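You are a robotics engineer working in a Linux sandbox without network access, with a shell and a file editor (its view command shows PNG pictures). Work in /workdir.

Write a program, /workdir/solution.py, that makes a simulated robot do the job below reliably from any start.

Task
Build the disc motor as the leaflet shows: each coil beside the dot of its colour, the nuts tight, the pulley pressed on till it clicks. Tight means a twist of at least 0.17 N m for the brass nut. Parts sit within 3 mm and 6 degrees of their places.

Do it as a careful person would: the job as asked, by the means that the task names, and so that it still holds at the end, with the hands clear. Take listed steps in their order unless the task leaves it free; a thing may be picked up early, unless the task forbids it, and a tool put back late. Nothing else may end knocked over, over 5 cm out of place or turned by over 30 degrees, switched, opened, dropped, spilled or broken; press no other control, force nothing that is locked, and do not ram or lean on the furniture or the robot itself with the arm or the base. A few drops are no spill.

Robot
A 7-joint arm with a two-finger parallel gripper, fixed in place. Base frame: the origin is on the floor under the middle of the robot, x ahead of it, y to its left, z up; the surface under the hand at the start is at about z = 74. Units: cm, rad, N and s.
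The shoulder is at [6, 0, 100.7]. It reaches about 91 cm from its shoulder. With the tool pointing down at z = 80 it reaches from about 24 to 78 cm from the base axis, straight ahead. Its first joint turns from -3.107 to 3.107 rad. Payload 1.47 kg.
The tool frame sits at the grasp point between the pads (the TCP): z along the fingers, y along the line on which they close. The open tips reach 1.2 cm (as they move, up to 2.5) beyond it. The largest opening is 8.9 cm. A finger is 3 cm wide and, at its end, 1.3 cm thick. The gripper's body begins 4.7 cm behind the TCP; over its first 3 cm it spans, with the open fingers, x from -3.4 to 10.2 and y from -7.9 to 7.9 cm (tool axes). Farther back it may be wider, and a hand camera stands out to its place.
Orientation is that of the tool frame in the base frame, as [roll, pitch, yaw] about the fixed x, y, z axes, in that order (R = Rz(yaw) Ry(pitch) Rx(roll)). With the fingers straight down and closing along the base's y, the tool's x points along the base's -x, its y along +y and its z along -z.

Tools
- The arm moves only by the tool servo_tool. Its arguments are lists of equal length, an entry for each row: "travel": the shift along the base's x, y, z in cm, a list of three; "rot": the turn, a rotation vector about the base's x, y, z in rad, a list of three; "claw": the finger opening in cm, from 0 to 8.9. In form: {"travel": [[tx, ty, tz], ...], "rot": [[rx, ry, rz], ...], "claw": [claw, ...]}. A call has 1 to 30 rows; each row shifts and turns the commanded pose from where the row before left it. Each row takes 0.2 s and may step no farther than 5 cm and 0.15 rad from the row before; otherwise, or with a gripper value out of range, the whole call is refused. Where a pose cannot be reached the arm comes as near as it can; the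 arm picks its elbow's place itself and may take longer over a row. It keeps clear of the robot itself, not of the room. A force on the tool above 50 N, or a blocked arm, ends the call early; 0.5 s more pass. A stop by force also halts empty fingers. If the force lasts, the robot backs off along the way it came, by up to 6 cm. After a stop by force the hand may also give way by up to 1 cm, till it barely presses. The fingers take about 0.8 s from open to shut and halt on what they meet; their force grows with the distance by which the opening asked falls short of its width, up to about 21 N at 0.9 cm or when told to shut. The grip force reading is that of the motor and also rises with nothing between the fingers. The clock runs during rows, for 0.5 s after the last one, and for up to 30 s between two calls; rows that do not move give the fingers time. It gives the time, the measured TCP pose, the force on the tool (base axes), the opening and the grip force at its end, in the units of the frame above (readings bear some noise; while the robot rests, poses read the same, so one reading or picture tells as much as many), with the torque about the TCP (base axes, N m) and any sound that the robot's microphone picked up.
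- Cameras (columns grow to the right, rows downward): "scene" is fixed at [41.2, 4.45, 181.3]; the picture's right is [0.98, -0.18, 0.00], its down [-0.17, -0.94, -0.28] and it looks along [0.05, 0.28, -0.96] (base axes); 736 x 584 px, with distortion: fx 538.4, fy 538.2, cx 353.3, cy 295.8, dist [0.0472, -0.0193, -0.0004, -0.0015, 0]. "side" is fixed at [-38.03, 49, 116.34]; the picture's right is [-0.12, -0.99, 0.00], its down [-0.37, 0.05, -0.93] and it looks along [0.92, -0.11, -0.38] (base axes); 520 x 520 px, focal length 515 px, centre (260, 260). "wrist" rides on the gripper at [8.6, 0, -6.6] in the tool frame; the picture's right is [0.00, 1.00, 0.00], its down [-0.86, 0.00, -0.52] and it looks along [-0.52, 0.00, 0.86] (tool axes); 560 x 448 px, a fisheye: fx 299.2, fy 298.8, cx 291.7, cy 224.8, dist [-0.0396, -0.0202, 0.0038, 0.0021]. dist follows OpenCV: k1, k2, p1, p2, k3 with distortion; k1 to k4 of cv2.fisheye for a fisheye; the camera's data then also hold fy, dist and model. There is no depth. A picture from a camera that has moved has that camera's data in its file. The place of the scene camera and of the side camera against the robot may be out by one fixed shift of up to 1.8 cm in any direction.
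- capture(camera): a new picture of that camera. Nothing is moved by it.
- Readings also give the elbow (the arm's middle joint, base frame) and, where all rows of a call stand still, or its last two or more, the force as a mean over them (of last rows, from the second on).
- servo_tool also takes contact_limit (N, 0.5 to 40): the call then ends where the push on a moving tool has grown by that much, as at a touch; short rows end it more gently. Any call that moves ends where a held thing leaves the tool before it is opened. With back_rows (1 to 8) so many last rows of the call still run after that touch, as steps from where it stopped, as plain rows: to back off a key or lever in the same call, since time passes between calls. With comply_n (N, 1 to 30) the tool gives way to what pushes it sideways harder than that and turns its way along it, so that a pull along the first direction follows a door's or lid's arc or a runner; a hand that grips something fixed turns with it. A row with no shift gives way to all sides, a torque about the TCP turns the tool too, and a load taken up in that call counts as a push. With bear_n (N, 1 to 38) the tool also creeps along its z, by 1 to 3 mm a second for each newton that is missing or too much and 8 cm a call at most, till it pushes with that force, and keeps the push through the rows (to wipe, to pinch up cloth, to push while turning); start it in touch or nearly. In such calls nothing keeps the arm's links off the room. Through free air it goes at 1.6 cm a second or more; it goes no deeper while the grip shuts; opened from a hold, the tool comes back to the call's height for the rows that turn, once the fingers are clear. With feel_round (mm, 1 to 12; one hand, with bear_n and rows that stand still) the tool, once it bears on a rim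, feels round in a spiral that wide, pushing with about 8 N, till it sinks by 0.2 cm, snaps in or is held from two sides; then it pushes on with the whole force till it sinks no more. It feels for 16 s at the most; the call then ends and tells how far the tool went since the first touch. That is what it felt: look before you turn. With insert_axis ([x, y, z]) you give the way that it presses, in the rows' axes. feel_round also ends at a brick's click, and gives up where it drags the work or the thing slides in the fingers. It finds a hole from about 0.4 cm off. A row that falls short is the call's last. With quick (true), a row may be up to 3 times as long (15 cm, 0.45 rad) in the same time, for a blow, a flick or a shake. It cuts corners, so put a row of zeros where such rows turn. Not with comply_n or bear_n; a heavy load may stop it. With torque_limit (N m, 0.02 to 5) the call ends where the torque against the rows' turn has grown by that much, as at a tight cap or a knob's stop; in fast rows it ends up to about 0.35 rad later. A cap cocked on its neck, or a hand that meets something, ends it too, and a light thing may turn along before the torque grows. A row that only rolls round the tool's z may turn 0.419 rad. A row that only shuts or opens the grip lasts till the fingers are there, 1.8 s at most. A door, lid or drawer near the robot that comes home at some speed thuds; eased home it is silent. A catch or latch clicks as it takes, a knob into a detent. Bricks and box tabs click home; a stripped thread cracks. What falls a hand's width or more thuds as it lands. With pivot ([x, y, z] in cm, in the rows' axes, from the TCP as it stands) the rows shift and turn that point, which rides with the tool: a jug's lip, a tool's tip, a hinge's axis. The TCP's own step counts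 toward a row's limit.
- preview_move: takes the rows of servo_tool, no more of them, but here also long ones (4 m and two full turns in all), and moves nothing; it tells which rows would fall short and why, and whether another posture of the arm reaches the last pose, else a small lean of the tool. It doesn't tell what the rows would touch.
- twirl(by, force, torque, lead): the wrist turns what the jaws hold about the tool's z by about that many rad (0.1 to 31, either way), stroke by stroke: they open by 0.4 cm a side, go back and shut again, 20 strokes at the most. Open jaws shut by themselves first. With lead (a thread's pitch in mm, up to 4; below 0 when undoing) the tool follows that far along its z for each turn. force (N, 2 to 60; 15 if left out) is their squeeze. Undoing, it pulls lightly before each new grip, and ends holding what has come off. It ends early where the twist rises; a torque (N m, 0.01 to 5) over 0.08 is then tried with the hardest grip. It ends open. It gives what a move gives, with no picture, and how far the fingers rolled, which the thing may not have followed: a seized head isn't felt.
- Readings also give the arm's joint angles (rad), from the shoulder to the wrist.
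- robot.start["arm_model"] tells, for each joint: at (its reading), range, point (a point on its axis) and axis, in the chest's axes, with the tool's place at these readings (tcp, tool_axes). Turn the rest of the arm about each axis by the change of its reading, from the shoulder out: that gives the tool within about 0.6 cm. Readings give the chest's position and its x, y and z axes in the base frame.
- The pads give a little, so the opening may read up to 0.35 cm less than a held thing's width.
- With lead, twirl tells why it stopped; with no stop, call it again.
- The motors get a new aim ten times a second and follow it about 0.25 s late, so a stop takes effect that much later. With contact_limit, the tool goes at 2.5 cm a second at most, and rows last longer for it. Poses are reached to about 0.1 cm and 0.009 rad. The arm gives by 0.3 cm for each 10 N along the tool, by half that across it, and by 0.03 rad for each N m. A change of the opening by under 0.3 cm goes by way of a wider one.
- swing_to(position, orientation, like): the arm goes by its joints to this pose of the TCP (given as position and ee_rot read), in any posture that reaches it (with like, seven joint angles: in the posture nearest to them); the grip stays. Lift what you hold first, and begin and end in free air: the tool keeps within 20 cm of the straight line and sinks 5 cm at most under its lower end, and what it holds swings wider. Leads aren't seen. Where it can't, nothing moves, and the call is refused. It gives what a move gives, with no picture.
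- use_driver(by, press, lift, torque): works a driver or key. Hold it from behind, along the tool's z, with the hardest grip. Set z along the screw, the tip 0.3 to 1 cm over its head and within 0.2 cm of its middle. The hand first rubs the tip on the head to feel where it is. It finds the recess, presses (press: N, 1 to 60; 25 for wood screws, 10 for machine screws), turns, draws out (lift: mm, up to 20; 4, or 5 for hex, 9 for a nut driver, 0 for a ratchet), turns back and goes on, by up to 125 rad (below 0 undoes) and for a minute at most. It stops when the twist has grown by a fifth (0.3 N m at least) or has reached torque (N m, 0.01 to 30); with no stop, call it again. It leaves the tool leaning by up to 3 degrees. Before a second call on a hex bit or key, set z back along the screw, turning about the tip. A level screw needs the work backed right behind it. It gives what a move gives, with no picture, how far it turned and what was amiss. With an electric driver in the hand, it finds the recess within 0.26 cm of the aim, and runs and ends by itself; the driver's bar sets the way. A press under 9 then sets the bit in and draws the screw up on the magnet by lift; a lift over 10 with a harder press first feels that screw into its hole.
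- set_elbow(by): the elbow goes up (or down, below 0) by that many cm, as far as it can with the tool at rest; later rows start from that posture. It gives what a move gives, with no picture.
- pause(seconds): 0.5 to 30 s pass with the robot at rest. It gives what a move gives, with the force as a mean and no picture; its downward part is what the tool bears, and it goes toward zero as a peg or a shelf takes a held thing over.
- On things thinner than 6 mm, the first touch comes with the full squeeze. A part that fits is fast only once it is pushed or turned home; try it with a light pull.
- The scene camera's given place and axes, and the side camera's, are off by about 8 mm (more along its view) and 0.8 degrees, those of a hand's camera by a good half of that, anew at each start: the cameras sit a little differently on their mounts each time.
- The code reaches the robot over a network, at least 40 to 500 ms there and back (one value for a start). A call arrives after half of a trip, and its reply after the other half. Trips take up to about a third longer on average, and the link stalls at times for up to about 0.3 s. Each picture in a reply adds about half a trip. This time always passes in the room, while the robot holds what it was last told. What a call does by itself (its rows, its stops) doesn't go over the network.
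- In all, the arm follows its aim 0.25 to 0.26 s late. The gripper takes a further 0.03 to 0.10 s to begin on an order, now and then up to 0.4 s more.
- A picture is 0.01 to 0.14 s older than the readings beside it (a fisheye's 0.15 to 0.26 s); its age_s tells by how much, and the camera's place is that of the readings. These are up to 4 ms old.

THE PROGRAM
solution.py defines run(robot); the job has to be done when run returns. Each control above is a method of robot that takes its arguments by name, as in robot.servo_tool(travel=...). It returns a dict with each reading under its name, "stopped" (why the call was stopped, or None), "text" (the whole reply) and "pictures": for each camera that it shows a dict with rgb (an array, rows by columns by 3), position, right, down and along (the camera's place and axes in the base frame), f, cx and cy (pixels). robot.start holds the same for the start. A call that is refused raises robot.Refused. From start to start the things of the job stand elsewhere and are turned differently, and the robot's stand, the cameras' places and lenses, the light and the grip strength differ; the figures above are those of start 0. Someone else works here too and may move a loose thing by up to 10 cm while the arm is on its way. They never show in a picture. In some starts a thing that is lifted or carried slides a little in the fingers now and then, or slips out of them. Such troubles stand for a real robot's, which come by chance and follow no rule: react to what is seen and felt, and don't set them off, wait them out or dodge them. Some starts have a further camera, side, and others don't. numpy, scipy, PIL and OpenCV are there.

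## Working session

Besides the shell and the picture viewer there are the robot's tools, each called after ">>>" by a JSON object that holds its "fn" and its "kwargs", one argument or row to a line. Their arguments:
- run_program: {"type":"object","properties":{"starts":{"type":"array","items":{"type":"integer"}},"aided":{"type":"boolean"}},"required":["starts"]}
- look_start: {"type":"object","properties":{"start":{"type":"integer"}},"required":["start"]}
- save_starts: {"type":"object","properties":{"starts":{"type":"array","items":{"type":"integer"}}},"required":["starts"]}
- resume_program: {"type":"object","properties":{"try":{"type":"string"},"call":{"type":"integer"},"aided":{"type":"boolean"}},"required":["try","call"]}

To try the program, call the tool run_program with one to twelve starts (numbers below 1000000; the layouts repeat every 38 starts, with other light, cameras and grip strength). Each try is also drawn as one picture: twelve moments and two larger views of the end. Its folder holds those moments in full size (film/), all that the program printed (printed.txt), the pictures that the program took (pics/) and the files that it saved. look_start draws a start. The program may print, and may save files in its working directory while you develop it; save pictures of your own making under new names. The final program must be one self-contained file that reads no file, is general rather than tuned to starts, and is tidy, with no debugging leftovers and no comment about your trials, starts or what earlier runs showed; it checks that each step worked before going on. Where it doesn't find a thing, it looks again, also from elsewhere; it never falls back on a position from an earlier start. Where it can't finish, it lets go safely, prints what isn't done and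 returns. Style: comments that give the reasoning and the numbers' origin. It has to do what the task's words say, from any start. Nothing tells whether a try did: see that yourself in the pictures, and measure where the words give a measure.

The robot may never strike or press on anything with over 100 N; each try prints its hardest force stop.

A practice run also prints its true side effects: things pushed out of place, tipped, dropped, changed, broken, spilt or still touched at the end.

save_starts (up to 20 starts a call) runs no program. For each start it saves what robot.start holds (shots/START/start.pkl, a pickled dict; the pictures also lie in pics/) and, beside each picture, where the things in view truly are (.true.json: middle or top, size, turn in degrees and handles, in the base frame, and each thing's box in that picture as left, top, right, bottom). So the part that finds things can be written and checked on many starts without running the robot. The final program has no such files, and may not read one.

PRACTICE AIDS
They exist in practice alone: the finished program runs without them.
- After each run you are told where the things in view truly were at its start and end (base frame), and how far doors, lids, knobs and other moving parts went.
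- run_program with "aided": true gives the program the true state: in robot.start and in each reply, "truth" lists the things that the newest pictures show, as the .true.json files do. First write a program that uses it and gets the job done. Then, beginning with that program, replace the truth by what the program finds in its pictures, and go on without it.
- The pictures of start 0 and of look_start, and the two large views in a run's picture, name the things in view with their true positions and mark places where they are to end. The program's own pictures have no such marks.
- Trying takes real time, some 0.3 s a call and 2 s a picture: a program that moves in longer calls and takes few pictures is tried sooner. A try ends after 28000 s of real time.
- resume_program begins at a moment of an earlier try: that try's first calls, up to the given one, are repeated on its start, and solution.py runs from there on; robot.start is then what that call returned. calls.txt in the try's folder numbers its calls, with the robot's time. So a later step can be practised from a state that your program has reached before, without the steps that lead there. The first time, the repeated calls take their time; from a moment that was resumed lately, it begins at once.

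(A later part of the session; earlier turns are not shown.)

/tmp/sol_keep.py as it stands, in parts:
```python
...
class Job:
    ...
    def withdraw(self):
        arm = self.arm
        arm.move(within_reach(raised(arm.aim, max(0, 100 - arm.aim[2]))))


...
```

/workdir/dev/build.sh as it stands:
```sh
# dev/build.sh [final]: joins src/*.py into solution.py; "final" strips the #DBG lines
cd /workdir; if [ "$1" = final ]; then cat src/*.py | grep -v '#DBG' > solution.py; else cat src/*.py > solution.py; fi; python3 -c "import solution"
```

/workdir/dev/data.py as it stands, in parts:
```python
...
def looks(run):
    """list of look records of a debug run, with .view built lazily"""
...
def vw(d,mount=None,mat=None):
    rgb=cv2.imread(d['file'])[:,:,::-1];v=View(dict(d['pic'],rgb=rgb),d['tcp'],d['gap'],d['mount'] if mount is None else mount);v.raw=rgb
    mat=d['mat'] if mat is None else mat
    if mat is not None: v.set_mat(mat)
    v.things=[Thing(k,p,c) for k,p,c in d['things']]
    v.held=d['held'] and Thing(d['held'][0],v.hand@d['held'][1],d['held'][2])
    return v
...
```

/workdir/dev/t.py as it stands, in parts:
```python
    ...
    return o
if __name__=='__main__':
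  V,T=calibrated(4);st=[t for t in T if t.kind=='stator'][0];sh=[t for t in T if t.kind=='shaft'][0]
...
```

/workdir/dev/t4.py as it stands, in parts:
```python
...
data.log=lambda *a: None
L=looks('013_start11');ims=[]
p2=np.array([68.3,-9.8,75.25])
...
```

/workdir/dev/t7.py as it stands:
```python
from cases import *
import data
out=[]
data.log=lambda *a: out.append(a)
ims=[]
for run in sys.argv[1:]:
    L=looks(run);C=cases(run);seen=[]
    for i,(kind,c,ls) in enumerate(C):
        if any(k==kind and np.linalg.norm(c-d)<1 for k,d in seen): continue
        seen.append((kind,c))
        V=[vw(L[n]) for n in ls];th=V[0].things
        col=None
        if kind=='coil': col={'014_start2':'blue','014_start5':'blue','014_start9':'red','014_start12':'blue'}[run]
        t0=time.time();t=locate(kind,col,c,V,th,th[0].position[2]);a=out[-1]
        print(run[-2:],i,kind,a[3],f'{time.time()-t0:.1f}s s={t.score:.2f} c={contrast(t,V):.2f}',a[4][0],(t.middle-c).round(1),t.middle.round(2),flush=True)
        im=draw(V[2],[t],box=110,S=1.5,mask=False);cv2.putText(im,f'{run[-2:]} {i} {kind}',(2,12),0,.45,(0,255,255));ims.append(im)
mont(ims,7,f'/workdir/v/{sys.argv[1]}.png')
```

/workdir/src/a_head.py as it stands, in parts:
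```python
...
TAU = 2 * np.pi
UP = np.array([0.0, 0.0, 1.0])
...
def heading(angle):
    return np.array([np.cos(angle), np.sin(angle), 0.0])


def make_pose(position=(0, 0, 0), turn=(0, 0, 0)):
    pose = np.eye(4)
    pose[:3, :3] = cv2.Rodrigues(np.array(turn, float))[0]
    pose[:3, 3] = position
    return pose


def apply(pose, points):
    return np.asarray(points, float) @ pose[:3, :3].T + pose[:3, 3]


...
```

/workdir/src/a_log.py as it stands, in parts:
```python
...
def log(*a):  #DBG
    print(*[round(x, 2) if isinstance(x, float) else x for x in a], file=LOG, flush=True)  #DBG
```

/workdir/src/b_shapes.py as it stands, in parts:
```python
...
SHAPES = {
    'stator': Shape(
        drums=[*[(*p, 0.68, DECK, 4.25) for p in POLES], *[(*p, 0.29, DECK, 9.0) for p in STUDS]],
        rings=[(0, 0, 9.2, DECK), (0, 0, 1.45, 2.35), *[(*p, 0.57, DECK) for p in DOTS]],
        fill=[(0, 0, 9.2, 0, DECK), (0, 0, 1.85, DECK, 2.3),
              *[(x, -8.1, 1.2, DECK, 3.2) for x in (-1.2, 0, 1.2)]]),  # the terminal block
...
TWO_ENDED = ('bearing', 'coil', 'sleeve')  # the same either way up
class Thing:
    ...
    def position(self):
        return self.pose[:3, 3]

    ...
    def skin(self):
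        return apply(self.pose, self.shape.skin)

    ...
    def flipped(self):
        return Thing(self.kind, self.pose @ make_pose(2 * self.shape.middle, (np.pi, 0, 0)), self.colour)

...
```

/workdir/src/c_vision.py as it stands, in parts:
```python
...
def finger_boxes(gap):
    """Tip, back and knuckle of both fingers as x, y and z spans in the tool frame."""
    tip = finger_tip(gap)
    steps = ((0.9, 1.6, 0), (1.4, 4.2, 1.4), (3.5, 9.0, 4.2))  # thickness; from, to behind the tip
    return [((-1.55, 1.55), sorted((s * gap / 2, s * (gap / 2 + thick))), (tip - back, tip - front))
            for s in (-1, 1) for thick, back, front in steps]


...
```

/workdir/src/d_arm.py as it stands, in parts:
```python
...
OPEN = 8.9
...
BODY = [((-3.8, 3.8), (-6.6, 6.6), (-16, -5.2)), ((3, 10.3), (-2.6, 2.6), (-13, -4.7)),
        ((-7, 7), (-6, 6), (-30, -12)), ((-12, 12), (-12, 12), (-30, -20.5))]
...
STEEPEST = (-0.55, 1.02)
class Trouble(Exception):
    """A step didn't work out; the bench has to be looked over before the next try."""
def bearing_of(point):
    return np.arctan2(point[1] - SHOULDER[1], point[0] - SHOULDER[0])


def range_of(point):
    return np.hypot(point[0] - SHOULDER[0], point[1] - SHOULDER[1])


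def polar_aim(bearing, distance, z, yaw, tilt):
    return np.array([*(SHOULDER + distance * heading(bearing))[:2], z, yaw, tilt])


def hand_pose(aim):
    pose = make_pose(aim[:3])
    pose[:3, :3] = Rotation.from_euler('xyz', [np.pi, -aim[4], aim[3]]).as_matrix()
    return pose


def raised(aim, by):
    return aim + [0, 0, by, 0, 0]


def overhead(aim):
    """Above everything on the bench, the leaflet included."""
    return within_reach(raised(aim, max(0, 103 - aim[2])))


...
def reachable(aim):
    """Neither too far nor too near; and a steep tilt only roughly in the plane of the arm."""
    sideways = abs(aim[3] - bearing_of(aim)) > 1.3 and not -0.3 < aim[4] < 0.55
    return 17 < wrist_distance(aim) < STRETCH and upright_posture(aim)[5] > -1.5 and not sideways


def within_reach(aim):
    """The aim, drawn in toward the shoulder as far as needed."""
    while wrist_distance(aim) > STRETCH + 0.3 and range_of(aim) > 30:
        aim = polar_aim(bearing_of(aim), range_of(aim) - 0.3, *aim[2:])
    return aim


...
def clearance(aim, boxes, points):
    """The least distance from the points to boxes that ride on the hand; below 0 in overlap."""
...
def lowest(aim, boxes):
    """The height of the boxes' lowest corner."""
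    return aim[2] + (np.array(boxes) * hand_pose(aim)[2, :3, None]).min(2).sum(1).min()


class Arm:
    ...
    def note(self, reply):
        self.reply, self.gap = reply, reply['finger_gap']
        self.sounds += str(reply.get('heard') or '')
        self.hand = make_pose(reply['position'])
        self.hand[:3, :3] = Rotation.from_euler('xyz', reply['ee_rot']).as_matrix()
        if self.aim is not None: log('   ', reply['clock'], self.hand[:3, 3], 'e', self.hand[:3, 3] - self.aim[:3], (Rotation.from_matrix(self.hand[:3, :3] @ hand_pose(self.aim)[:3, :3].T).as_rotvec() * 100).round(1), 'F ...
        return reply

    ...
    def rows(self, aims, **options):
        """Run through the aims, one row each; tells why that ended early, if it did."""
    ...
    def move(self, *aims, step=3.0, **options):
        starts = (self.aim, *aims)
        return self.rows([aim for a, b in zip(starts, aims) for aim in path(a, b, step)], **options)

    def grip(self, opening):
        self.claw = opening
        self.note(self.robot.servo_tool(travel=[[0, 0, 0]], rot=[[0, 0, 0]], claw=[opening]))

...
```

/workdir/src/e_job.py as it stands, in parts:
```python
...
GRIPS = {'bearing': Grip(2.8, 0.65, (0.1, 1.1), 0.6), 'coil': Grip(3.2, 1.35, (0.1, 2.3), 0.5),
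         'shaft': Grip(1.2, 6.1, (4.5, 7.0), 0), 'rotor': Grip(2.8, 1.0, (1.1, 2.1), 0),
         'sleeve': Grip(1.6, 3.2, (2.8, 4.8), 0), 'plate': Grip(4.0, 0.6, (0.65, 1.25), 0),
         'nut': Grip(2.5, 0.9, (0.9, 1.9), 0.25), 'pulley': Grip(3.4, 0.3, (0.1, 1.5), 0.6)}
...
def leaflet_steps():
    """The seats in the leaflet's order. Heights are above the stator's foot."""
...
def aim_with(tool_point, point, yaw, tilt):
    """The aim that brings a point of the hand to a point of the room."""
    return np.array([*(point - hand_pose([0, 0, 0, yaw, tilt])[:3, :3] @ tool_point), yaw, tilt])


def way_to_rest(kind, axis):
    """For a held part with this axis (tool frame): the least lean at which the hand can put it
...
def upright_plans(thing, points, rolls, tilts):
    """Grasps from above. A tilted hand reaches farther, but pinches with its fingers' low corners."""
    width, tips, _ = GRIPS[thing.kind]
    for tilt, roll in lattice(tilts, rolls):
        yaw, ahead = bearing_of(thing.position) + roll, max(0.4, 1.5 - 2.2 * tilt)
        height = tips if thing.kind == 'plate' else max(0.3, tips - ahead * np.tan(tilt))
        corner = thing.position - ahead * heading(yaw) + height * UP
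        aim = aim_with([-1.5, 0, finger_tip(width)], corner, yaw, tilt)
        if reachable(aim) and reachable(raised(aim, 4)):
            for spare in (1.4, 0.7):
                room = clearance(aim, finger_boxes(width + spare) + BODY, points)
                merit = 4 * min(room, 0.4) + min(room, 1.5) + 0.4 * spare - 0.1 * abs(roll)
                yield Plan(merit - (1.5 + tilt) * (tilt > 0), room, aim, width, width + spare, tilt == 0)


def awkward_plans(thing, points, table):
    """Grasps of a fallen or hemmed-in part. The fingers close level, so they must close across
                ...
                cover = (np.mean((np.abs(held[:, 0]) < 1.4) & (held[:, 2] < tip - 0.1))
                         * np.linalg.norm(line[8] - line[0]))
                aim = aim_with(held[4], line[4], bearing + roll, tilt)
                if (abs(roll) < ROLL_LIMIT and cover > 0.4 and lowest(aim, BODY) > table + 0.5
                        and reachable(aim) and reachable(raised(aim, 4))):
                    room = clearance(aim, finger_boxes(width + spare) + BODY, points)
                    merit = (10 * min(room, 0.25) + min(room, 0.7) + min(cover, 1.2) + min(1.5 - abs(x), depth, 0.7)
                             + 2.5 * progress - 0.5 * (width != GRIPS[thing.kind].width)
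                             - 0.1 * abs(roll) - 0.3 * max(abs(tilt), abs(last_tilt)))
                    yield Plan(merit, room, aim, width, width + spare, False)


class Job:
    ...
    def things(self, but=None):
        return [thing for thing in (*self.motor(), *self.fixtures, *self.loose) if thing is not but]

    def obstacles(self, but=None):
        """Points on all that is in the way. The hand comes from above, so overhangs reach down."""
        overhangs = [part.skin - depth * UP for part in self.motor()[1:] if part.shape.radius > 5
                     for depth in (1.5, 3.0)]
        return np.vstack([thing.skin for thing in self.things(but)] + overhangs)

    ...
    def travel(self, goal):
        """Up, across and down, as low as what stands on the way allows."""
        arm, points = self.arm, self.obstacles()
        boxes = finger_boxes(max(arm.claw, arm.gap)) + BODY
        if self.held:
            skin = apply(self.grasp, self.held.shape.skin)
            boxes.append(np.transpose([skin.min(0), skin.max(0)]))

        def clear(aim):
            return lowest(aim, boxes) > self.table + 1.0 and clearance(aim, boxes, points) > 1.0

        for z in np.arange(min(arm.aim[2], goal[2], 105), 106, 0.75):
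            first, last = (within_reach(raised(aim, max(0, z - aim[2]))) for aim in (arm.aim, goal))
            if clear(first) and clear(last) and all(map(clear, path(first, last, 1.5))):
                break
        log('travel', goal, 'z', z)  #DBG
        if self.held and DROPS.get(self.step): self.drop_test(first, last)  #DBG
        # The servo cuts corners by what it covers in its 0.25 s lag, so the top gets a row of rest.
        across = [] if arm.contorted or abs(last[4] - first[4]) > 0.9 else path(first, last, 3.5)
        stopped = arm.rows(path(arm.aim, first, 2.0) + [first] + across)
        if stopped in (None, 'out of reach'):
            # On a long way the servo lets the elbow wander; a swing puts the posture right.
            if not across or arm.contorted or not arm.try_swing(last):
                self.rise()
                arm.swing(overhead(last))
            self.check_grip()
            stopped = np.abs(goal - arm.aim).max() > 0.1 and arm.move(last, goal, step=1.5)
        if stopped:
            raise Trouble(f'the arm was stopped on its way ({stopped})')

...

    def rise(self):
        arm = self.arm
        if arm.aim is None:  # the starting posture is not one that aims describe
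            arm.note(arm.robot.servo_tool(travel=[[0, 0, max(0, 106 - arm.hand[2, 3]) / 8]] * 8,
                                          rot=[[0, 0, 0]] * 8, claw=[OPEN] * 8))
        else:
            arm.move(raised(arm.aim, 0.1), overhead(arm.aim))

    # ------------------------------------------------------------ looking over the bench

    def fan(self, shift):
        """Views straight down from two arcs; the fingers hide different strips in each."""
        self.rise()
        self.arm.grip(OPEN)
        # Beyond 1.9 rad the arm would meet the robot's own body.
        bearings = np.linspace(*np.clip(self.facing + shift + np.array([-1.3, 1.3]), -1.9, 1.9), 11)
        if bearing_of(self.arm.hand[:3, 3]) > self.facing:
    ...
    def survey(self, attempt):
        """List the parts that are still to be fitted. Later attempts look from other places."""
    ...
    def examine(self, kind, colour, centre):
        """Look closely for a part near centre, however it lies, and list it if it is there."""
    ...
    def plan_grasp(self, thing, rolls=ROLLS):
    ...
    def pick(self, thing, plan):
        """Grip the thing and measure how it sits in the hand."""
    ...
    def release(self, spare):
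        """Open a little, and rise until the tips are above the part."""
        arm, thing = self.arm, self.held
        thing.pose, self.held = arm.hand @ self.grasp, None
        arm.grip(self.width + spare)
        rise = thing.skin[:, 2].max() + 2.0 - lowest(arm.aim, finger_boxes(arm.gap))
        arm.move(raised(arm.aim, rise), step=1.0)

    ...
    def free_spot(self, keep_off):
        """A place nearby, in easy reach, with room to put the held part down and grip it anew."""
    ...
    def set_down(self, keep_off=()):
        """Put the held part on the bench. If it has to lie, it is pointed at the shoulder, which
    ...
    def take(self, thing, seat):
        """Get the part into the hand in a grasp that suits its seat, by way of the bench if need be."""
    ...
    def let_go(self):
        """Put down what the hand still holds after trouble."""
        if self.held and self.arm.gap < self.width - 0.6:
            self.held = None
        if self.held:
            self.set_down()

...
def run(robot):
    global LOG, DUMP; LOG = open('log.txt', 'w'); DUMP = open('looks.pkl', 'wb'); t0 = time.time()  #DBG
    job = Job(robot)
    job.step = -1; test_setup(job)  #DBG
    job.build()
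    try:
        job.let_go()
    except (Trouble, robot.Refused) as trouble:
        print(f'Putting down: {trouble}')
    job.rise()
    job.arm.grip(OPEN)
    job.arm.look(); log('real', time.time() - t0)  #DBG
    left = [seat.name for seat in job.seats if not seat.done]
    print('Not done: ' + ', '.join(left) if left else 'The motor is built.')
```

```bash
cd /workdir; cat > dev/ed.py <<'E'
def sub(p,a,b,n=1):
    s=open(p).read();assert s.count(a)>=1,(p,a[:60]);open(p,'w').write(s.replace(a,b) if n==0 else s.replace(a,b,n))
def between(p,a,b,new):
    s=open(p).read();i=s.index(a);j=s.index(b,i);open(p,'w').write(s[:i]+new+s[j:])
H='/workdir/src/a_head.py';S='/workdir/src/b_shapes.py';C='/workdir/src/c_vision.py';V='/workdir/src/c_vision2.py';A='/workdir/src/d_arm.py';J='/workdir/src/e_job.py'
E
cd dev; python3 - <<'E'
from ed import *
sub(A,"""        self.note(self.robot.servo_tool(travel=[[0, 0, 0]], rot=[[0, 0, 0]], claw=[opening]))""","""        self.rows([self.aim])""")
between(J,"    def rise(self):","    # ------------------------------------------------------------ looking over","""    def withdraw(self):
        \"\"\"Straight up to above everything, and open.\"\"\"
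        arm = self.arm
        if arm.aim is None:  # the starting posture is not one that aims describe
            arm.note(arm.robot.servo_tool(travel=[[0, 0, max(0, 106 - arm.hand[2, 3]) / 8]] * 8,
                                          rot=[[0, 0, 0]] * 8, claw=[OPEN] * 8))
        else:
            arm.move(overhead(arm.aim))
            arm.grip(OPEN)

""")
sub(J,"""        self.rise()
        self.arm.grip(OPEN)
""","""        self.withdraw()
""")
sub(J,"    job.rise()\n    job.arm.grip(OPEN)\n","    job.withdraw()\n")
sub(J,"                self.rise()\n","                arm.move(overhead(arm.aim))\n")
E
cat > t8.py <<'E'
from data import *
import data; data.log=lambda *a:None
class FA: pass
def fake(run,n):
    v=vw(looks(run)[n]);job=Job.__new__(Job);job.seats=leaflet_steps();job.stator=v.things[0];k=[t.kind for t in v.things].index('leaflet')
    for s in job.seats[:k-1]: s.done=True
    job.fixtures=v.things[k:k+2];job.loose=v.things[k+2:];job.arm=FA();job.arm.aim=np.array([50,20,90,0,0.]);job.facing=.78;job.held=None
    job.bench=cv2.convexHull(np.float32([t.position[:2] for t in vw(looks(run)[19]).things if t.kind not in('leaflet','rack')]))
    return job
if __name__=='__main__':
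  job=fake('013_start11',70)
  job.loose=[]
  for kind in ('nut','sleeve','shaft','coil','bearing','pulley'):
    sh=SHAPES[kind]
    for r in (45,60,72):
      row=[];t0=time.time()
      for phi in (0,.8,1.57,2.4,3.14,'inv'):
        c=polar_aim(0.0,r,job.table+sh.radius,0,0)[:3]
        if phi=='inv':
            if kind not in('nut','pulley'): continue
            t=Thing(kind,make_pose([*c[:2],job.table])).flipped()
        else: t=Thing(kind,make_pose(c,heading(phi+TAU/4)*(TAU/4+.055*(kind=='shaft')))@make_pose(-sh.middle));t.pose[2,3]-=t.skin[:,2].min()-job.table
        p=job.plan_grasp(t)
        if p is None: row.append('None');continue
        ax=t.pose[:3,2]@hand_pose(p.aim)[:3,:3];w=way_to_rest(kind,ax)
        if kind in TWO_ENDED: w=min(w,way_to_rest(kind,-ax))
        row.append(f'm{p.merit:.1f} t{p.aim[4]:+.2f}>{w[1]:+.2f} L{w[0]:.1f} w{p.width:.1f}')
      print(kind,r,' | '.join(row),f'{(time.time()-t0)/5:.1f}s')
E
python3 t8.py
```

```text
Traceback (most recent call last):
  File "/workdir/dev/t8.py", line 23, in <module>
    p=job.plan_grasp(t)
  File "/workdir/src/e_job.py", line 347, in plan_grasp
    plans = list(awkward_plans(thing, points, self.table))
  File "/workdir/src/e_job.py", line 79, in awkward_plans
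    width, _, span = GRIPS[thing.kind]
    ^^^^^^^^^^^^^^
ValueError: too many values to unpack (expected 3)
```

```bash
cd /workdir/dev; python3 - <<'E'
from ed import *
sub(J,"width, _, span = GRIPS[thing.kind]","width, _, span, _ = GRIPS[thing.kind]")
sub(J,"width, tips, _ = GRIPS[thing.kind]","width, tips, *_ = GRIPS[thing.kind]")
E
python3 t8.py
```

```text
nut 45 m7.1 t-0.20>+1.12 L0.0 w2.5 | m7.0 t-0.20>+1.12 L0.0 w2.5 | m6.9 t-0.20>+1.12 L0.0 w2.5 | m6.8 t-0.20>+1.12 L0.0 w2.5 | m6.6 t+0.82>-0.55 L0.0 w2.5 | m5.9 t-0.20>+1.12 L1.6 w2.5 2.4s
nut 60 m7.1 t-0.20>+1.12 L0.0 w2.5 | m7.0 t-0.20>+1.12 L0.0 w2.5 | m6.9 t-0.20>+1.12 L0.0 w2.5 | m6.8 t-0.20>+1.12 L0.0 w2.5 | m6.6 t+0.82>-0.55 L0.0 w2.5 | m5.9 t-0.20>+1.12 L1.6 w2.5 2.1s
nut 72 m4.8 t+0.25>+0.25 L1.6 w2.5 | m4.7 t+0.25>+0.25 L1.6 w2.5 | m4.6 t+0.00>+0.00 L1.6 w2.0 | m6.8 t-0.20>+1.12 L0.0 w2.5 | m6.6 t+0.82>-0.55 L0.0 w2.5 | m5.7 t-0.20>+1.12 L1.6 w2.5 0.9s
sleeve 45 m6.9 t+1.02>-0.55 L0.0 w1.6 | m6.8 t+1.02>-0.55 L0.0 w1.6 | m4.9 t+0.00>-0.00 L1.6 w1.6 | m6.6 t-0.55>+1.02 L0.0 w1.6 | m6.9 t+1.02>-0.55 L0.0 w1.6 1.9s
sleeve 60 m6.9 t+1.02>-0.55 L0.0 w1.6 | m6.8 t+1.02>-0.55 L0.0 w1.6 | m4.9 t+0.00>-0.00 L1.6 w1.6 | m5.0 t+0.00>+0.00 L1.6 w1.6 | m6.9 t+1.02>-0.55 L0.0 w1.6 1.7s
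sleeve 72 m6.9 t+1.02>-0.55 L0.0 w1.6 | m6.8 t+1.02>-0.55 L0.0 w1.6 | m4.4 t+0.00>+0.00 L1.6 w5.2 | m6.8 t+1.02>-0.55 L0.0 w1.6 | m6.9 t+1.02>-0.55 L0.0 w1.6 0.8s
shaft 45 m6.6 t-0.55>+1.08 L0.0 w1.2 | m6.5 t-0.55>+1.08 L0.0 w1.2 | m4.8 t+0.00>+0.06 L1.6 w1.2 | m6.2 t+1.02>-0.61 L0.0 w1.2 | m6.5 t+1.02>-0.61 L0.0 w1.2 0.4s
shaft 60 m5.0 t+0.00>+0.05 L1.6 w1.2 | m4.9 t+0.00>+0.05 L1.6 w1.2 | m4.8 t+0.00>+0.06 L1.6 w1.2 | m4.9 t+0.00>-0.05 L1.6 w1.2 | m6.5 t+1.02>-0.61 L0.0 w1.2 0.4s
shaft 72 m4.8 t+0.25>+0.30 L1.6 w1.2 | m4.7 t+0.25>+0.30 L1.6 w1.2 | None | m6.5 t+1.02>-0.61 L0.0 w1.2 | m6.5 t+1.02>-0.61 L0.0 w1.2 0.3s
coil 45 m7.4 t+0.50>-0.57 L0.0 w3.2 | m7.3 t+0.50>-0.57 L0.0 w3.2 | m7.3 t+0.50>-0.57 L0.0 w3.2 | m7.4 t+0.50>-0.57 L0.0 w3.2 | m7.4 t+0.50>-0.57 L0.0 w3.2 3.1s
coil 60 m7.4 t+0.50>-0.57 L0.0 w3.2 | m7.3 t+0.50>-0.57 L0.0 w3.2 | m7.3 t+0.50>-0.57 L0.0 w3.2 | m7.4 t+0.50>-0.57 L0.0 w3.2 | m7.4 t+0.50>-0.57 L0.0 w3.2 2.3s
coil 72 m7.4 t+0.50>-0.57 L0.0 w3.2 | m7.3 t+0.50>-0.57 L0.0 w3.2 | m4.6 t+0.00>+0.00 L1.6 w2.4 | m7.4 t+0.50>-0.57 L0.0 w3.2 | m7.4 t+0.50>-0.57 L0.0 w3.2 1.4s
bearing 45 m7.2 t-0.20>+0.77 L0.0 w2.8 | m7.1 t-0.20>+0.77 L0.0 w2.8 | m7.0 t-0.20>+0.77 L0.0 w2.8 | m7.1 t-0.20>+0.77 L0.0 w2.8 | m7.2 t-0.20>+0.77 L0.0 w2.8 2.6s
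bearing 60 m7.2 t-0.20>+0.77 L0.0 w2.8 | m7.1 t-0.20>+0.77 L0.0 w2.8 | m7.0 t-0.20>+0.77 L0.0 w2.8 | m7.1 t-0.20>+0.77 L0.0 w2.8 | m7.2 t-0.20>+0.77 L0.0 w2.8 2.7s
bearing 72 m7.0 t+0.50>-0.55 L0.0 w2.8 | m6.9 t-0.20>+0.77 L0.0 w2.8 | m4.6 t+0.00>+0.00 L1.6 w1.2 | m6.9 t-0.20>+0.77 L0.0 w2.8 | m7.0 t+0.50>-0.55 L0.0 w2.8 1.6s
pulley 45 m7.4 t-0.40>+0.60 L0.0 w3.4 | m7.3 t-0.40>+0.60 L0.0 w3.4 | m7.3 t+0.50>-0.55 L0.0 w3.4 | m7.4 t+0.50>-0.55 L0.0 w3.4 | m7.4 t+0.50>-0.55 L0.0 w3.4 | m6.9 t+0.82>-0.55 L1.6 w3.4 2.8s
pulley 60 m7.4 t-0.40>+0.60 L0.0 w3.4 | m7.3 t-0.40>+0.60 L0.0 w3.4 | m7.3 t+0.50>-0.55 L0.0 w3.4 | m7.4 t+0.50>-0.55 L0.0 w3.4 | m7.4 t+0.50>-0.55 L0.0 w3.4 | m6.9 t+0.82>-0.55 L1.6 w3.4 2.7s
pulley 72 m5.0 t+0.25>+0.25 L1.6 w3.4 | m4.9 t+0.25>+0.25 L1.6 w3.4 | m4.6 t+0.00>+0.00 L1.6 w1.6 | m7.4 t+0.50>-0.55 L0.0 w3.4 | m7.4 t+0.50>-0.55 L0.0 w3.4 | m6.9 t+0.82>-0.55 L1.6 w3.4 1.6s
```

```bash
cd /workdir/dev; python3 - <<'E'
from ed import *
sub(J,"""                             - 0.1 * abs(roll) - 0.3 * max(abs(tilt), abs(last_tilt)))""","""                             - 0.1 * abs(roll) - 0.7 * max(abs(tilt), abs(last_tilt)) ** 2)""")
E
python3 t8.py | head -3 | cut -c1-200
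cat > f_right.py <<'E'
def test_setup(job):  #DBG
    job.build = lambda: right_test(job)  #DBG
def lay_down(job, thing, rng):  #DBG
    arm = job.arm; points = job.obstacles(thing); want = 0 if thing.upright else -1  #DBG
    def end(p, t): return (hand_pose([0, 0, 0, 0, t])[2, :3] @ (thing.pose[:3, 2] @ hand_pose(p.aim)[:3, :3]))  #DBG
    plans = [(p, t) for p in awkward_plans(thing, points, job.table) if p.room > 0.15 and p.width == GRIPS[thing.kind].width for t in STEEPEST if abs(end(p, t) - want) < (0.2 if want == 0 else 0.06)]  #DBG
    if not plans: raise Trouble('no plan to lay down')  #DBG
    plan, tilt = max(plans, key=lambda p: p[0].merit); job.pick(thing, plan)  #DBG
    spot = job.free_spot(()); points = job.obstacles()  #DBG
    for k in range(60):  #DBG
        yaw = bearing_of(spot) + rng.uniform(-1.25, 1.25); aim = aim_with(apply(job.grasp, thing.shape.middle), spot + (thing.shape.radius + 1.0 + 0.05 * k) * UP, yaw, tilt)  #DBG
        if reachable(aim) and clearance(aim, finger_boxes(5) + BODY, points) > 1 and lowest(aim, finger_boxes(2) + BODY) > job.table + .5: break  #DBG
    else: job.set_down(); raise Trouble('no plan to lay')  #DBG
    job.travel(raised(aim, 1)); arm.move(aim, contact_limit=5); job.release(1.5); arm.move(within_reach(raised(arm.aim, 4)))  #DBG
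    return spot + thing.shape.radius * UP  #DBG
def right_test(job):  #DBG
    seed = int(abs(job.arm.hand[:3, 3].sum() * 100)) + 1; rng = np.random.default_rng(seed)  #DBG
    job.survey(0)  #DBG
    kinds = ['nut'] + list(rng.permutation(['nut', 'bearing', 'sleeve', 'coil', 'pulley', 'shaft']))  #DBG
    for kind in kinds:  #DBG
        if job.arm.reply['clock'] > 850: break  #DBG
        try:  #DBG
            log('TEST', kind)  #DBG
            for thing in sorted([t for t in job.loose if t.kind == kind and t.upright], key=lambda t: abs(range_of(t.position) - 55)):  #DBG
                try: centre = lay_down(job, thing, rng); break  #DBG
                except Trouble as t:  #DBG
                    if 'no plan' not in str(t): raise  #DBG
            else: log('TEST skipped'); continue  #DBG
            found = job.examine(kind, thing.colour, centre)  #DBG
            if found and kind in ('nut', 'pulley') and not found.upright and rng.random() < 0.5:  #DBG
                log('TEST invert')  #DBG
                try: found = job.examine(kind, None, lay_down(job, found, rng))  #DBG
                except Trouble as t:  #DBG
                    if 'no plan to lay down' not in str(t): raise  #DBG
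            if found is None: raise Trouble('not seen')  #DBG
            seat = next(s for s in job.seats if s.kind == kind)  #DBG
            job.take(found, seat); log('TEST taken', job.grasp[:3, 2], job.arm.reply['clock']); job.set_down()  #DBG
        except (Trouble, job.arm.robot.Refused) as t:  #DBG
            log('TROUBLE', t); print(kind, t); job.last_seen = job.arm.hand[:3, 3]  #DBG
            try: job.let_go(); job.survey(1)  #DBG
            except (Trouble, job.arm.robot.Refused) as t: log('TROUBLE again', t); break  #DBG
E
cp f_right.py ../src/f_test.py; bash build.sh
```

```text
nut 45 m6.6 t-0.40>+0.92 L0.0 w2.5 | m6.5 t-0.40>+0.92 L0.0 w2.5 | m6.4 t-0.20>+1.12 L0.0 w2.5 | m6.3 t+0.82>-0.55 L0.0 w2.5 | m6.3 t+0.82>-0.55 L0.0 w2.5 | m5.3 t-0.20>+1.12 L1.6 w2.5 2.3s
nut 60 m6.5 t-0.20>+1.12 L0.0 w2.5 | m6.5 t-0.40>+0.92 L0.0 w2.5 | m6.4 t-0.20>+1.12 L0.0 w2.5 | m6.3 t+0.82>-0.55 L0.0 w2.5 | m6.3 t+0.82>-0.55 L0.0 w2.5 | m5.3 t-0.20>+1.12 L1.6 w2.5 1.6s
nut 72 m4.9 t+0.25>+0.25 L1.6 w2.5 | m4.8 t+0.25>+0.25 L1.6 w2.5 | m4.6 t+0.00>+0.00 L1.6 w2.0 | m6.3 t+0.82>-0.55 L0.0 w2.5 | m6.3 t+0.82>-0.55 L0.0 w2.5 | m5.2 t-0.20>+1.12 L1.6 w2.5 1.0s
```

>>> {"fn": "run_program", "kwargs": {
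  "starts": [3,5,8,10]
}}

```text
start 3: the program ran to its end; ended at 951 s after 474 calls; force stops 0; side effects: none; picture: runs/015_start3/film.png
truly, at the start (base frame, cm): stator plate middle [50.0, 10.6, 78.5], turned -46.0 degrees; red pole coil middle [30.7, 15.6, 75.2], turned 166.0 degrees; yellow pole coil middle [33.2, 23.2, 75.2], turned -32.0 degrees; blue pole coil middle [22.5, 22.9, 75.2], turned -9.0 degrees; red pole coil middle [37.9, 19.4, 75.2], turned -107.0 degrees; yellow pole coil middle [29.5, 28.0, 75.2], turned -89.0 degrees; blue pole coil middle [27.5, 46.7, 75.2], turned 32.0 degrees; ball bearing middle [38.9, 36.7, 74.6], turned -111.0 degrees; ball bearing middle [22.7, 36.5, 74.6], turned -17.0 degrees; motor shaft middle [50.4, 34.5, 78.2], turned -45.0 degrees; rotor disc middle [58.9, -6.0, 75.0], turned -47.0 degrees; spacer sleeve middle [54.2, 24.5, 76.6], turned 90.0 degrees; spacer sleeve middle [60.2, 27.8, 76.6], turned -64.0 degrees; spacer sleeve middle [67.9, 10.0, 76.6], turned 65.0 degrees; bearing plate middle [79.6, 2.4, 74.6], turned 10.0 degrees; brass nut middle [80.0, -18.2, 75.0], turned 34.0 degrees
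truly, at the end (base frame, cm): stator plate middle [50.0, 10.6, 78.5], turned -46.0 degrees; red pole coil middle [30.7, 15.6, 75.2], turned 166.0 degrees; yellow pole coil middle [33.2, 23.2, 75.2], turned -32.0 degrees; blue pole coil middle [22.5, 22.9, 75.2], turned -9.0 degrees; red pole coil middle [37.9, 19.4, 75.2], turned -107.0 degrees; yellow pole coil middle [29.5, 28.0, 75.2], turned -89.0 degrees; blue pole coil middle [28.1, 47.1, 75.2], turned -22.0 degrees; ball bearing middle [31.2, 36.2, 74.6], turned -1.0 degrees; ball bearing middle [22.7, 36.5, 74.6], turned -17.0 degrees; motor shaft middle [35.9, 40.1, 78.1], turned -85.0 degrees; rotor disc middle [58.9, -6.0, 75.0], turned -47.0 degrees; spacer sleeve middle [54.2, 24.5, 76.6], turned 90.0 degrees; spacer sleeve middle [60.2, 27.8, 76.6], turned -64.0 degrees; spacer sleeve middle [67.9, 10.0, 76.6], turned 65.0 degrees; bearing plate middle [79.6, 2.4, 74.6], turned 10.0 degrees; brass nut middle [80.0, -18.2, 75.0], turned 34.0 degrees
nut it found no way there; nothing moved
bearing not seen
nut not seen
Not done: lower bearing, coil, coil, coil, coil, coil, coil, shaft, rotor, sleeve, sleeve, sleeve, bearing plate, upper bearing, nut, nut, nut, pulley

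start 5: the program ran to its end; ended at 1247 s after 638 calls; force stops 0; side effects: none; picture: runs/015_start5/film.png
truly, at the start (base frame, cm): stator plate middle [52.6, 22.9, 78.5], turned 46.0 degrees; red pole coil middle [41.5, 12.3, 75.2], turned 29.0 degrees; yellow pole coil middle [27.0, 30.1, 75.2], turned -23.0 degrees; blue pole coil middle [17.5, 35.2, 75.2], turned -76.0 degrees; red pole coil middle [36.5, 32.2, 75.2], turned 44.0 degrees; yellow pole coil middle [31.6, 35.4, 75.2], turned -138.0 degrees; blue pole coil middle [30.3, 46.7, 75.2], turned 74.0 degrees; ball bearing middle [50.0, 48.4, 74.6], turned 22.0 degrees; ball bearing middle [60.2, 39.3, 74.6], turned 28.0 degrees; motor shaft middle [50.4, 41.6, 78.2], turned -45.0 degrees; rotor disc middle [59.8, 2.2, 75.0], turned -97.0 degrees; spacer sleeve middle [66.2, 30.1, 76.6], turned 55.0 degrees; spacer sleeve middle [32.8, 53.3, 76.6], turned -25.0 degrees; spacer sleeve middle [38.1, 38.1, 76.6], turned -135.0 degrees; bearing plate middle [82.8, 8.6, 74.6], turned -64.0 degrees; brass nut middle [70.6, -7.0, 75.0], turned -57.0 degrees
truly, at the end (base frame, cm): 
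nut it found no way there; nothing moved
sleeve it found no way there; nothing moved
pulley it found no way there; nothing moved
coil not seen
nut the part did not stay where it was put
Not done: lower bearing, coil, coil, coil, coil, coil, coil, shaft, rotor, sleeve, sleeve, sleeve, bearing plate, upper bearing, nut, nut, nut, pulley

start 8: the program ran to its end; ended at 913 s after 481 calls; force stops 0; side effects: none; picture: runs/015_start8/film.png
truly, at the start (base frame, cm): stator plate middle [40.3, 21.4, 78.5], turned 26.0 degrees; red pole coil middle [22.7, 28.9, 75.2], turned -73.0 degrees; yellow pole coil middle [17.0, 34.8, 75.2], turned -149.0 degrees; blue pole coil middle [11.9, 41.3, 75.2], turned -88.0 degrees; red pole coil middle [35.2, 38.0, 75.2], turned 130.0 degrees; yellow pole coil middle [31.3, 43.0, 75.2], turned -4.0 degrees; blue pole coil middle [26.0, 50.1, 75.2], turned 48.0 degrees; ball bearing middle [23.6, 41.3, 74.6], turned 38.0 degrees; ball bearing middle [3.9, 47.8, 74.6], turned 9.0 degrees; motor shaft middle [39.7, 45.1, 78.2], turned -45.0 degrees; rotor disc middle [53.5, 1.0, 75.0], turned -138.0 degrees; spacer sleeve middle [47.5, 38.4, 76.6], turned 128.0 degrees; spacer sleeve middle [31.7, 33.7, 76.6], turned -111.0 degrees; spacer sleeve middle [59.4, 15.1, 76.6], turned 88.0 degrees; bearing plate middle [74.6, 6.2, 74.6], turned -120.0 degrees; brass nut middle [62.3, -10.9, 75.0], turned 123.0 degrees
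truly, at the end (base frame, cm): stator plate middle [40.3, 21.4, 78.5], turned 26.0 degrees; red pole coil middle [22.7, 28.9, 75.2], turned -73.0 degrees; yellow pole coil middle [17.0, 34.8, 75.2], turned -149.0 degrees; blue pole coil middle [11.9, 41.3, 75.2], turned -88.0 degrees; red pole coil middle [35.2, 38.0, 75.2], turned 130.0 degrees; yellow pole coil middle [31.3, 43.0, 75.2], turned -4.0 degrees; blue pole coil middle [26.0, 50.1, 75.2], turned 48.0 degrees; ball bearing middle [23.6, 41.3, 74.6], turned 38.0 degrees; ball bearing middle [3.6, 48.0, 74.6], turned 10.0 degrees; motor shaft middle [39.8, 45.1, 78.2], turned -40.0 degrees; rotor disc middle [53.5, 1.0, 75.0], turned -138.0 degrees; spacer sleeve middle [47.5, 38.4, 76.6], turned 128.0 degrees; spacer sleeve middle [31.7, 33.7, 76.6], turned -111.0 degrees; spacer sleeve middle [59.4, 15.1, 76.6], turned 88.0 degrees; bearing plate middle [74.6, 6.2, 74.6], turned -120.0 degrees; brass nut middle [60.9, -9.9, 75.3], turned 77.0 degrees
nut the part did not stay where it was put
bearing it found no way there; nothing moved
Not done: lower bearing, coil, coil, coil, coil, coil, coil, shaft, rotor, sleeve, sleeve, sleeve, bearing plate, upper bearing, nut, nut, nut, pulley

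start 10: the program ran to its end; ended at 1211 s after 663 calls; force stops 0; side effects: none; picture: runs/015_start10/film.png
truly, at the start (base frame, cm): stator plate middle [49.8, 29.4, 78.5], turned -44.0 degrees; red pole coil middle [28.6, 37.3, 75.2], turned -118.0 degrees; yellow pole coil middle [19.9, 42.1, 75.2], turned 36.0 degrees; blue pole coil middle [18.4, 54.5, 75.2], turned -31.0 degrees; red pole coil middle [38.5, 38.2, 75.2], turned -43.0 degrees; yellow pole coil middle [32.0, 48.6, 75.2], turned -95.0 degrees; blue pole coil middle [15.6, 47.1, 75.2], turned -68.0 degrees; ball bearing middle [39.8, 21.5, 74.6], turned -131.0 degrees; ball bearing middle [33.0, 60.7, 74.6], turned 12.0 degrees; motor shaft middle [46.8, 52.2, 78.2], turned -45.0 degrees; rotor disc middle [59.7, 10.5, 75.0], turned -53.0 degrees; spacer sleeve middle [63.6, 42.8, 76.6], turned -114.0 degrees; spacer sleeve middle [19.6, 65.9, 76.6], turned -18.0 degrees; spacer sleeve middle [44.0, 45.7, 76.6], turned 1.0 degrees; bearing plate middle [75.8, 20.2, 74.6], turned -45.0 degrees; brass nut middle [67.2, 0.6, 75.0], turned 145.0 degrees
truly, at the end (base frame, cm): stator plate middle [50.4, 29.5, 78.5], turned -39.0 degrees; red pole coil middle [28.6, 37.3, 75.2], turned -118.0 degrees; yellow pole coil middle [19.9, 42.1, 75.2], turned 36.0 degrees; blue pole coil middle [18.4, 54.5, 75.2], turned -31.0 degrees; red pole coil middle [38.5, 38.2, 75.2], turned -43.0 degrees; yellow pole coil middle [31.9, 48.5, 75.2], turned -100.0 degrees; blue pole coil middle [15.6, 47.1, 75.2], turned -68.0 degrees; ball bearing middle [39.8, 21.5, 74.6], turned -131.0 degrees; ball bearing middle [33.4, 29.3, 74.6], turned -7.0 degrees; motor shaft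 middle [46.8, 52.2, 78.2], turned -45.0 degrees; rotor disc middle [62.4, 9.1, 75.0], turned -53.0 degrees; spacer sleeve middle [63.6, 42.8, 76.6], turned -114.0 degrees; spacer sleeve middle [19.6, 65.9, 76.6], turned -18.0 degrees; spacer sleeve middle [44.0, 45.7, 76.6], turned 1.0 degrees; bearing plate middle [75.8, 20.2, 74.6], turned -45.0 degrees; brass nut middle [64.9, -1.3, 75.3], turned -72.0 degrees
nut the nut is not where it was
coil the coil slipped out of the fingers
bearing it found no way there; nothing moved
nut not seen
Not done: lower bearing, coil, coil, coil, coil, coil, coil, shaft, rotor, sleeve, sleeve, sleeve, bearing plate, upper bearing, nut, nut, nut, pulley
```

```bash
cd /workdir; cat > dev/lg2.sh <<'E'
# short view of a log: dev/lg2.sh run
grep -v -E "^(    |look|travel|find|   [a-z]|plan_drop|gripped|locate|hover|stator|mount)" /workdir/runs/$1/log.txt | sed -E 's/array\(|\)//g; s/  +/ /g; s/([0-9]\.[0-9]{2})[0-9]+/\1/g' | cut -c1-${2:-130}
E
for s in 3 8; do echo == $s; bash dev/lg2.sh 015_start$s | grep -v -E "^(held|PICK)"; done; grep -h -B5 "TROUBLE it found" runs/015_*/log.txt | grep -E "travel|    |REF|SHORT" | cut -c1-170
```

```text
== 3
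TEST nut
SET DOWN nut [63.44 17.32 74.03] (0, -0.39
TROUBLE it found no way there; nothing moved
SET DOWN nut [ 68.88 -11.91 74.03] (0, 0.6
EXAMINED nut 0.69 0.58 [ 68.66 -11.65 75.03] lean 0.0
TEST bearing
EXAMINED bearing 0.16 0.29 [32.23 36.82 75.46] lean 86.57
TROUBLE not seen
EXAMINED bearing 0.73 0.68 [31.17 36.17 74.63] lean 0.0
TEST shaft
EXAMINED shaft 0.32 0.56 [39.83 36.4 74.91] lean 93.44
plan shaft [6.28, 0.75, [37.28, 37. , 76.78, -0.23, 1.02], 1.2, 2.6]
TEST taken [-0.56 -0. -0.83] 557.7
SET DOWN shaft [35.78 40.17 74.03] (0, -0.59
TEST coil
EXAMINED coil 0.52 0.81 [27.86 46.88 75.55] lean 89.73
plan coil [7.26, 0.72, [27.39, 46.87, 77.28, 0.02, 0.5 ], 3.2, 4.6]
SET DOWN coil [28.05 47.09 74.03] (0, -0.57
EXAMINED coil 0.71 0.87 [28.72 47.36 75.25] lean 0.0
plan coil [3.66, 2.51, [28.72, 47.36, 77.84, 1.12, 0. ], 3.2, 4.6]
TEST taken [-0. 0. -1.] 748.2
SET DOWN coil [28.05 47.09 74.03] (0, -0.00
TEST nut
EXAMINED nut 0.12 0.34 [61.08 14.22 74.92] lean 81.4
TROUBLE not seen
EXAMINED nut 0.59 0.59 [60.68 13.39 75.07] lean 179.52
real 1008.63
== 8
TEST nut
EXAMINED nut 0.54 0.47 [ 59.66 -12.27 75.08] lean 179.19
plan nut [5.55, 0.74, [ 60.49, -12.46, 76.87, -0.22, -0.2 ], 2.5, 3.9]
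SET DOWN nut [61.1 -9.98 74. ] (1.57, 1.11
EXAMINED nut 0.24 0.47 [61.24 -9.69 75.45] lean 92.71
TROUBLE the part did not stay where it was put
HUNT nut None [(0.81, [ 61.12, -10.16, 75. ], (0.14, [ 78.32, -25.36, 75. ], (0.12, [ 75.92, -27.76, 75. ]]
EXAMINED nut 0.25 0.36 [ 61.09 -10.27 75.04] lean 90.66
HUNT motor [(0.96, [43.29, 26.02, 78. ], (0.95, [34.49, 21.62, 77.6 ], (0.94, [37.29, 16.82, 77.6 ], (0.14, [ 78.32, -25.36, 75. ]
EXAMINED nut 0.16 0.30 [44.68 27.79 76.36] lean 62.53
EXAMINED nut 0.1 0.11 [33.09 21.59 77.28] lean 60.8
REFUSED [32.85 14.44 86.82 0.49 0.5 ]
EXAMINED nut 0.11 -0.01 [36.5 16.02 75.77] lean 77.43
EXAMINED nut 0.18 0.17 [ 77.12 -27.86 75.2 ] lean 80.26
EXAMINED nut 0.12 0.19 [ 75.11 -29.63 74.91] lean 77.82
TEST bearing
TROUBLE it found no way there; nothing moved
SET DOWN bearing [ 3.6 47.94 74. ] (0, -0.40
HUNT nut None [(0.26, [ 0.72, 37.44, 75. ], (0.17, [45.52, 62.64, 75. ], (0.13, [ 61.12, -10.16, 75. ]]
EXAMINED nut 0.15 0.17 [ 3.69 34.79 74.72] lean 92.44
HUNT motor [(0.96, [43.28, 26.03, 78. ], (0.95, [34.48, 21.63, 77.6 ], (0.94, [37.28, 16.83, 77.6 ], (0.17, [45.52, 62.64, 75. ], 
EXAMINED nut 0.17 0.29 [44.48 27.9 76.41] lean 61.92
EXAMINED nut 0.15 -0.00 [35.33 23.08 75.53] lean 71.04
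REFUSED [32.85 14.44 86.82 0.49 0.5 ]
EXAMINED nut 0.11 0.02 [36.78 16.07 75.59] lean 89.57
EXAMINED nut 0.25 0.30 [43.3 60.88 75.68] lean 90.15
EXAMINED nut 0.23 0.41 [ 61.04 -10.25 75.33] lean 90.89
real 987.56
gripped 0.8 [-0.05 -0.04  0.  ] in hand [-1.73  0.    2.54]
travel [32.8  57.12 78.5   2.17 -0.55] z 79.91
    465.2 [32.51 60.1  79.93] e [ 0.07 -0.14  0.02] [-0.5 -0.  -0.3] F [ 1.2 -1.5  0. ] g 2.8 q [-0.78  0.09 -0.19  0.77]  
    467.3 [ 32.4   60.26 102.82] e [-0.04  0.02 -0.18] [-0.2  0.1  0.1] F [ 0.1  0.1 -0.2] g 2.8 q [-1.13 -0.11  0.28  0.68]  
gripped 0.66 [-0.01  0.01  0.  ] in hand [-1.88 -0.    2.34]
travel [ 69.84 -10.31  78.71   1.03  -0.55] z 79.24
    167.5 [ 72.47 -14.39  79.25] e [-0.    0.08  0.01] [ 0.1  0.  -0.3] F [ 0.3 -0.4 -1.1] g 2.42 q [-0.84 -0.81 -0.13  1.61]  
    169.9 [ 72.37 -14.41 102.95] e [-0.1   0.06 -0.05] [ 0.3  0.2 -0.3] F [0.  0.1 0.4] g 2.42 q [-0.5  -0.64  0.39  1.04]  
travel [63.25 -8.32 78.38 -0.21  1.02] z 79.29
    121.9 [70.37 -6.62 79.32] e [0.05 0.04 0.03] [-0.1  0.1 -0.3] F [ 0.7 -0.4 -0.2] g 2.48 q [0.13 0.17 1.52 0.79]  
    124.5 [ 64.93  -5.98 103.01] e [-0.02  0.13  0.01] [-0.1  0.3 -0.2] F [ 0.  -0.2  0.3] g 2.48 q [0.14 0.21 1.93 0.89]  
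travel [31.71 50.01 78.57  1.    1.02] z 80.75
    371.0 [33.31 54.35 80.79] e [-0.01 -0.01  0.04] [-0.   0.2 -0.3] F [-0.1  0.1 -0.3] g 1.59 q [ 0.03 -0.02  1.67  0.01]  
    373.4 [ 30.49  49.16 103.17] e [-0.27 -0.11  0.17] [ 0.1  0.1 -0.1] F [-0.5  1.2  0.1] g 1.59 q [ 0.05 -0.02  2.06  0.02]  
travel [35.36 42.19 80.24  1.41 -0.4 ] z 83.24
    450.3 [ 51.96 -38.46 103.03] e [-0.04  0.06  0.03] [-0.  -0.1  0.1] F [0.5 0.1 0. ] g 5.78 q [-0.12  0.01  0.53 -0.01]  
    451.2 [ 51.96 -38.46 103.03] e [-0.04  0.06  0.03] [-0.  -0.1  0.1] F [0.2 0.8 0.6] g 5.78 q [-0.12  0.01  0.53 -0.01]  
travel [ 1.36 46.9  78.24  0.44  1.02] z 79.26
    569.6 [ 3.88 47.64 79.26] e [-0.01  0.17  0.  ] [-0.1  0.1 -0.1] F [-0.1 -0.2  0.1] g 2.75 q [ 0.04 -0.02  1.22  0.02]  
    571.8 [  4.04  47.54 102.95] e [ 0.15  0.07 -0.05] [-0.1  0.1 -0.3] F [-0.5  1.1 -0.5] g 2.75 q [ 0.1  -0.03  1.82  0.02]  
```

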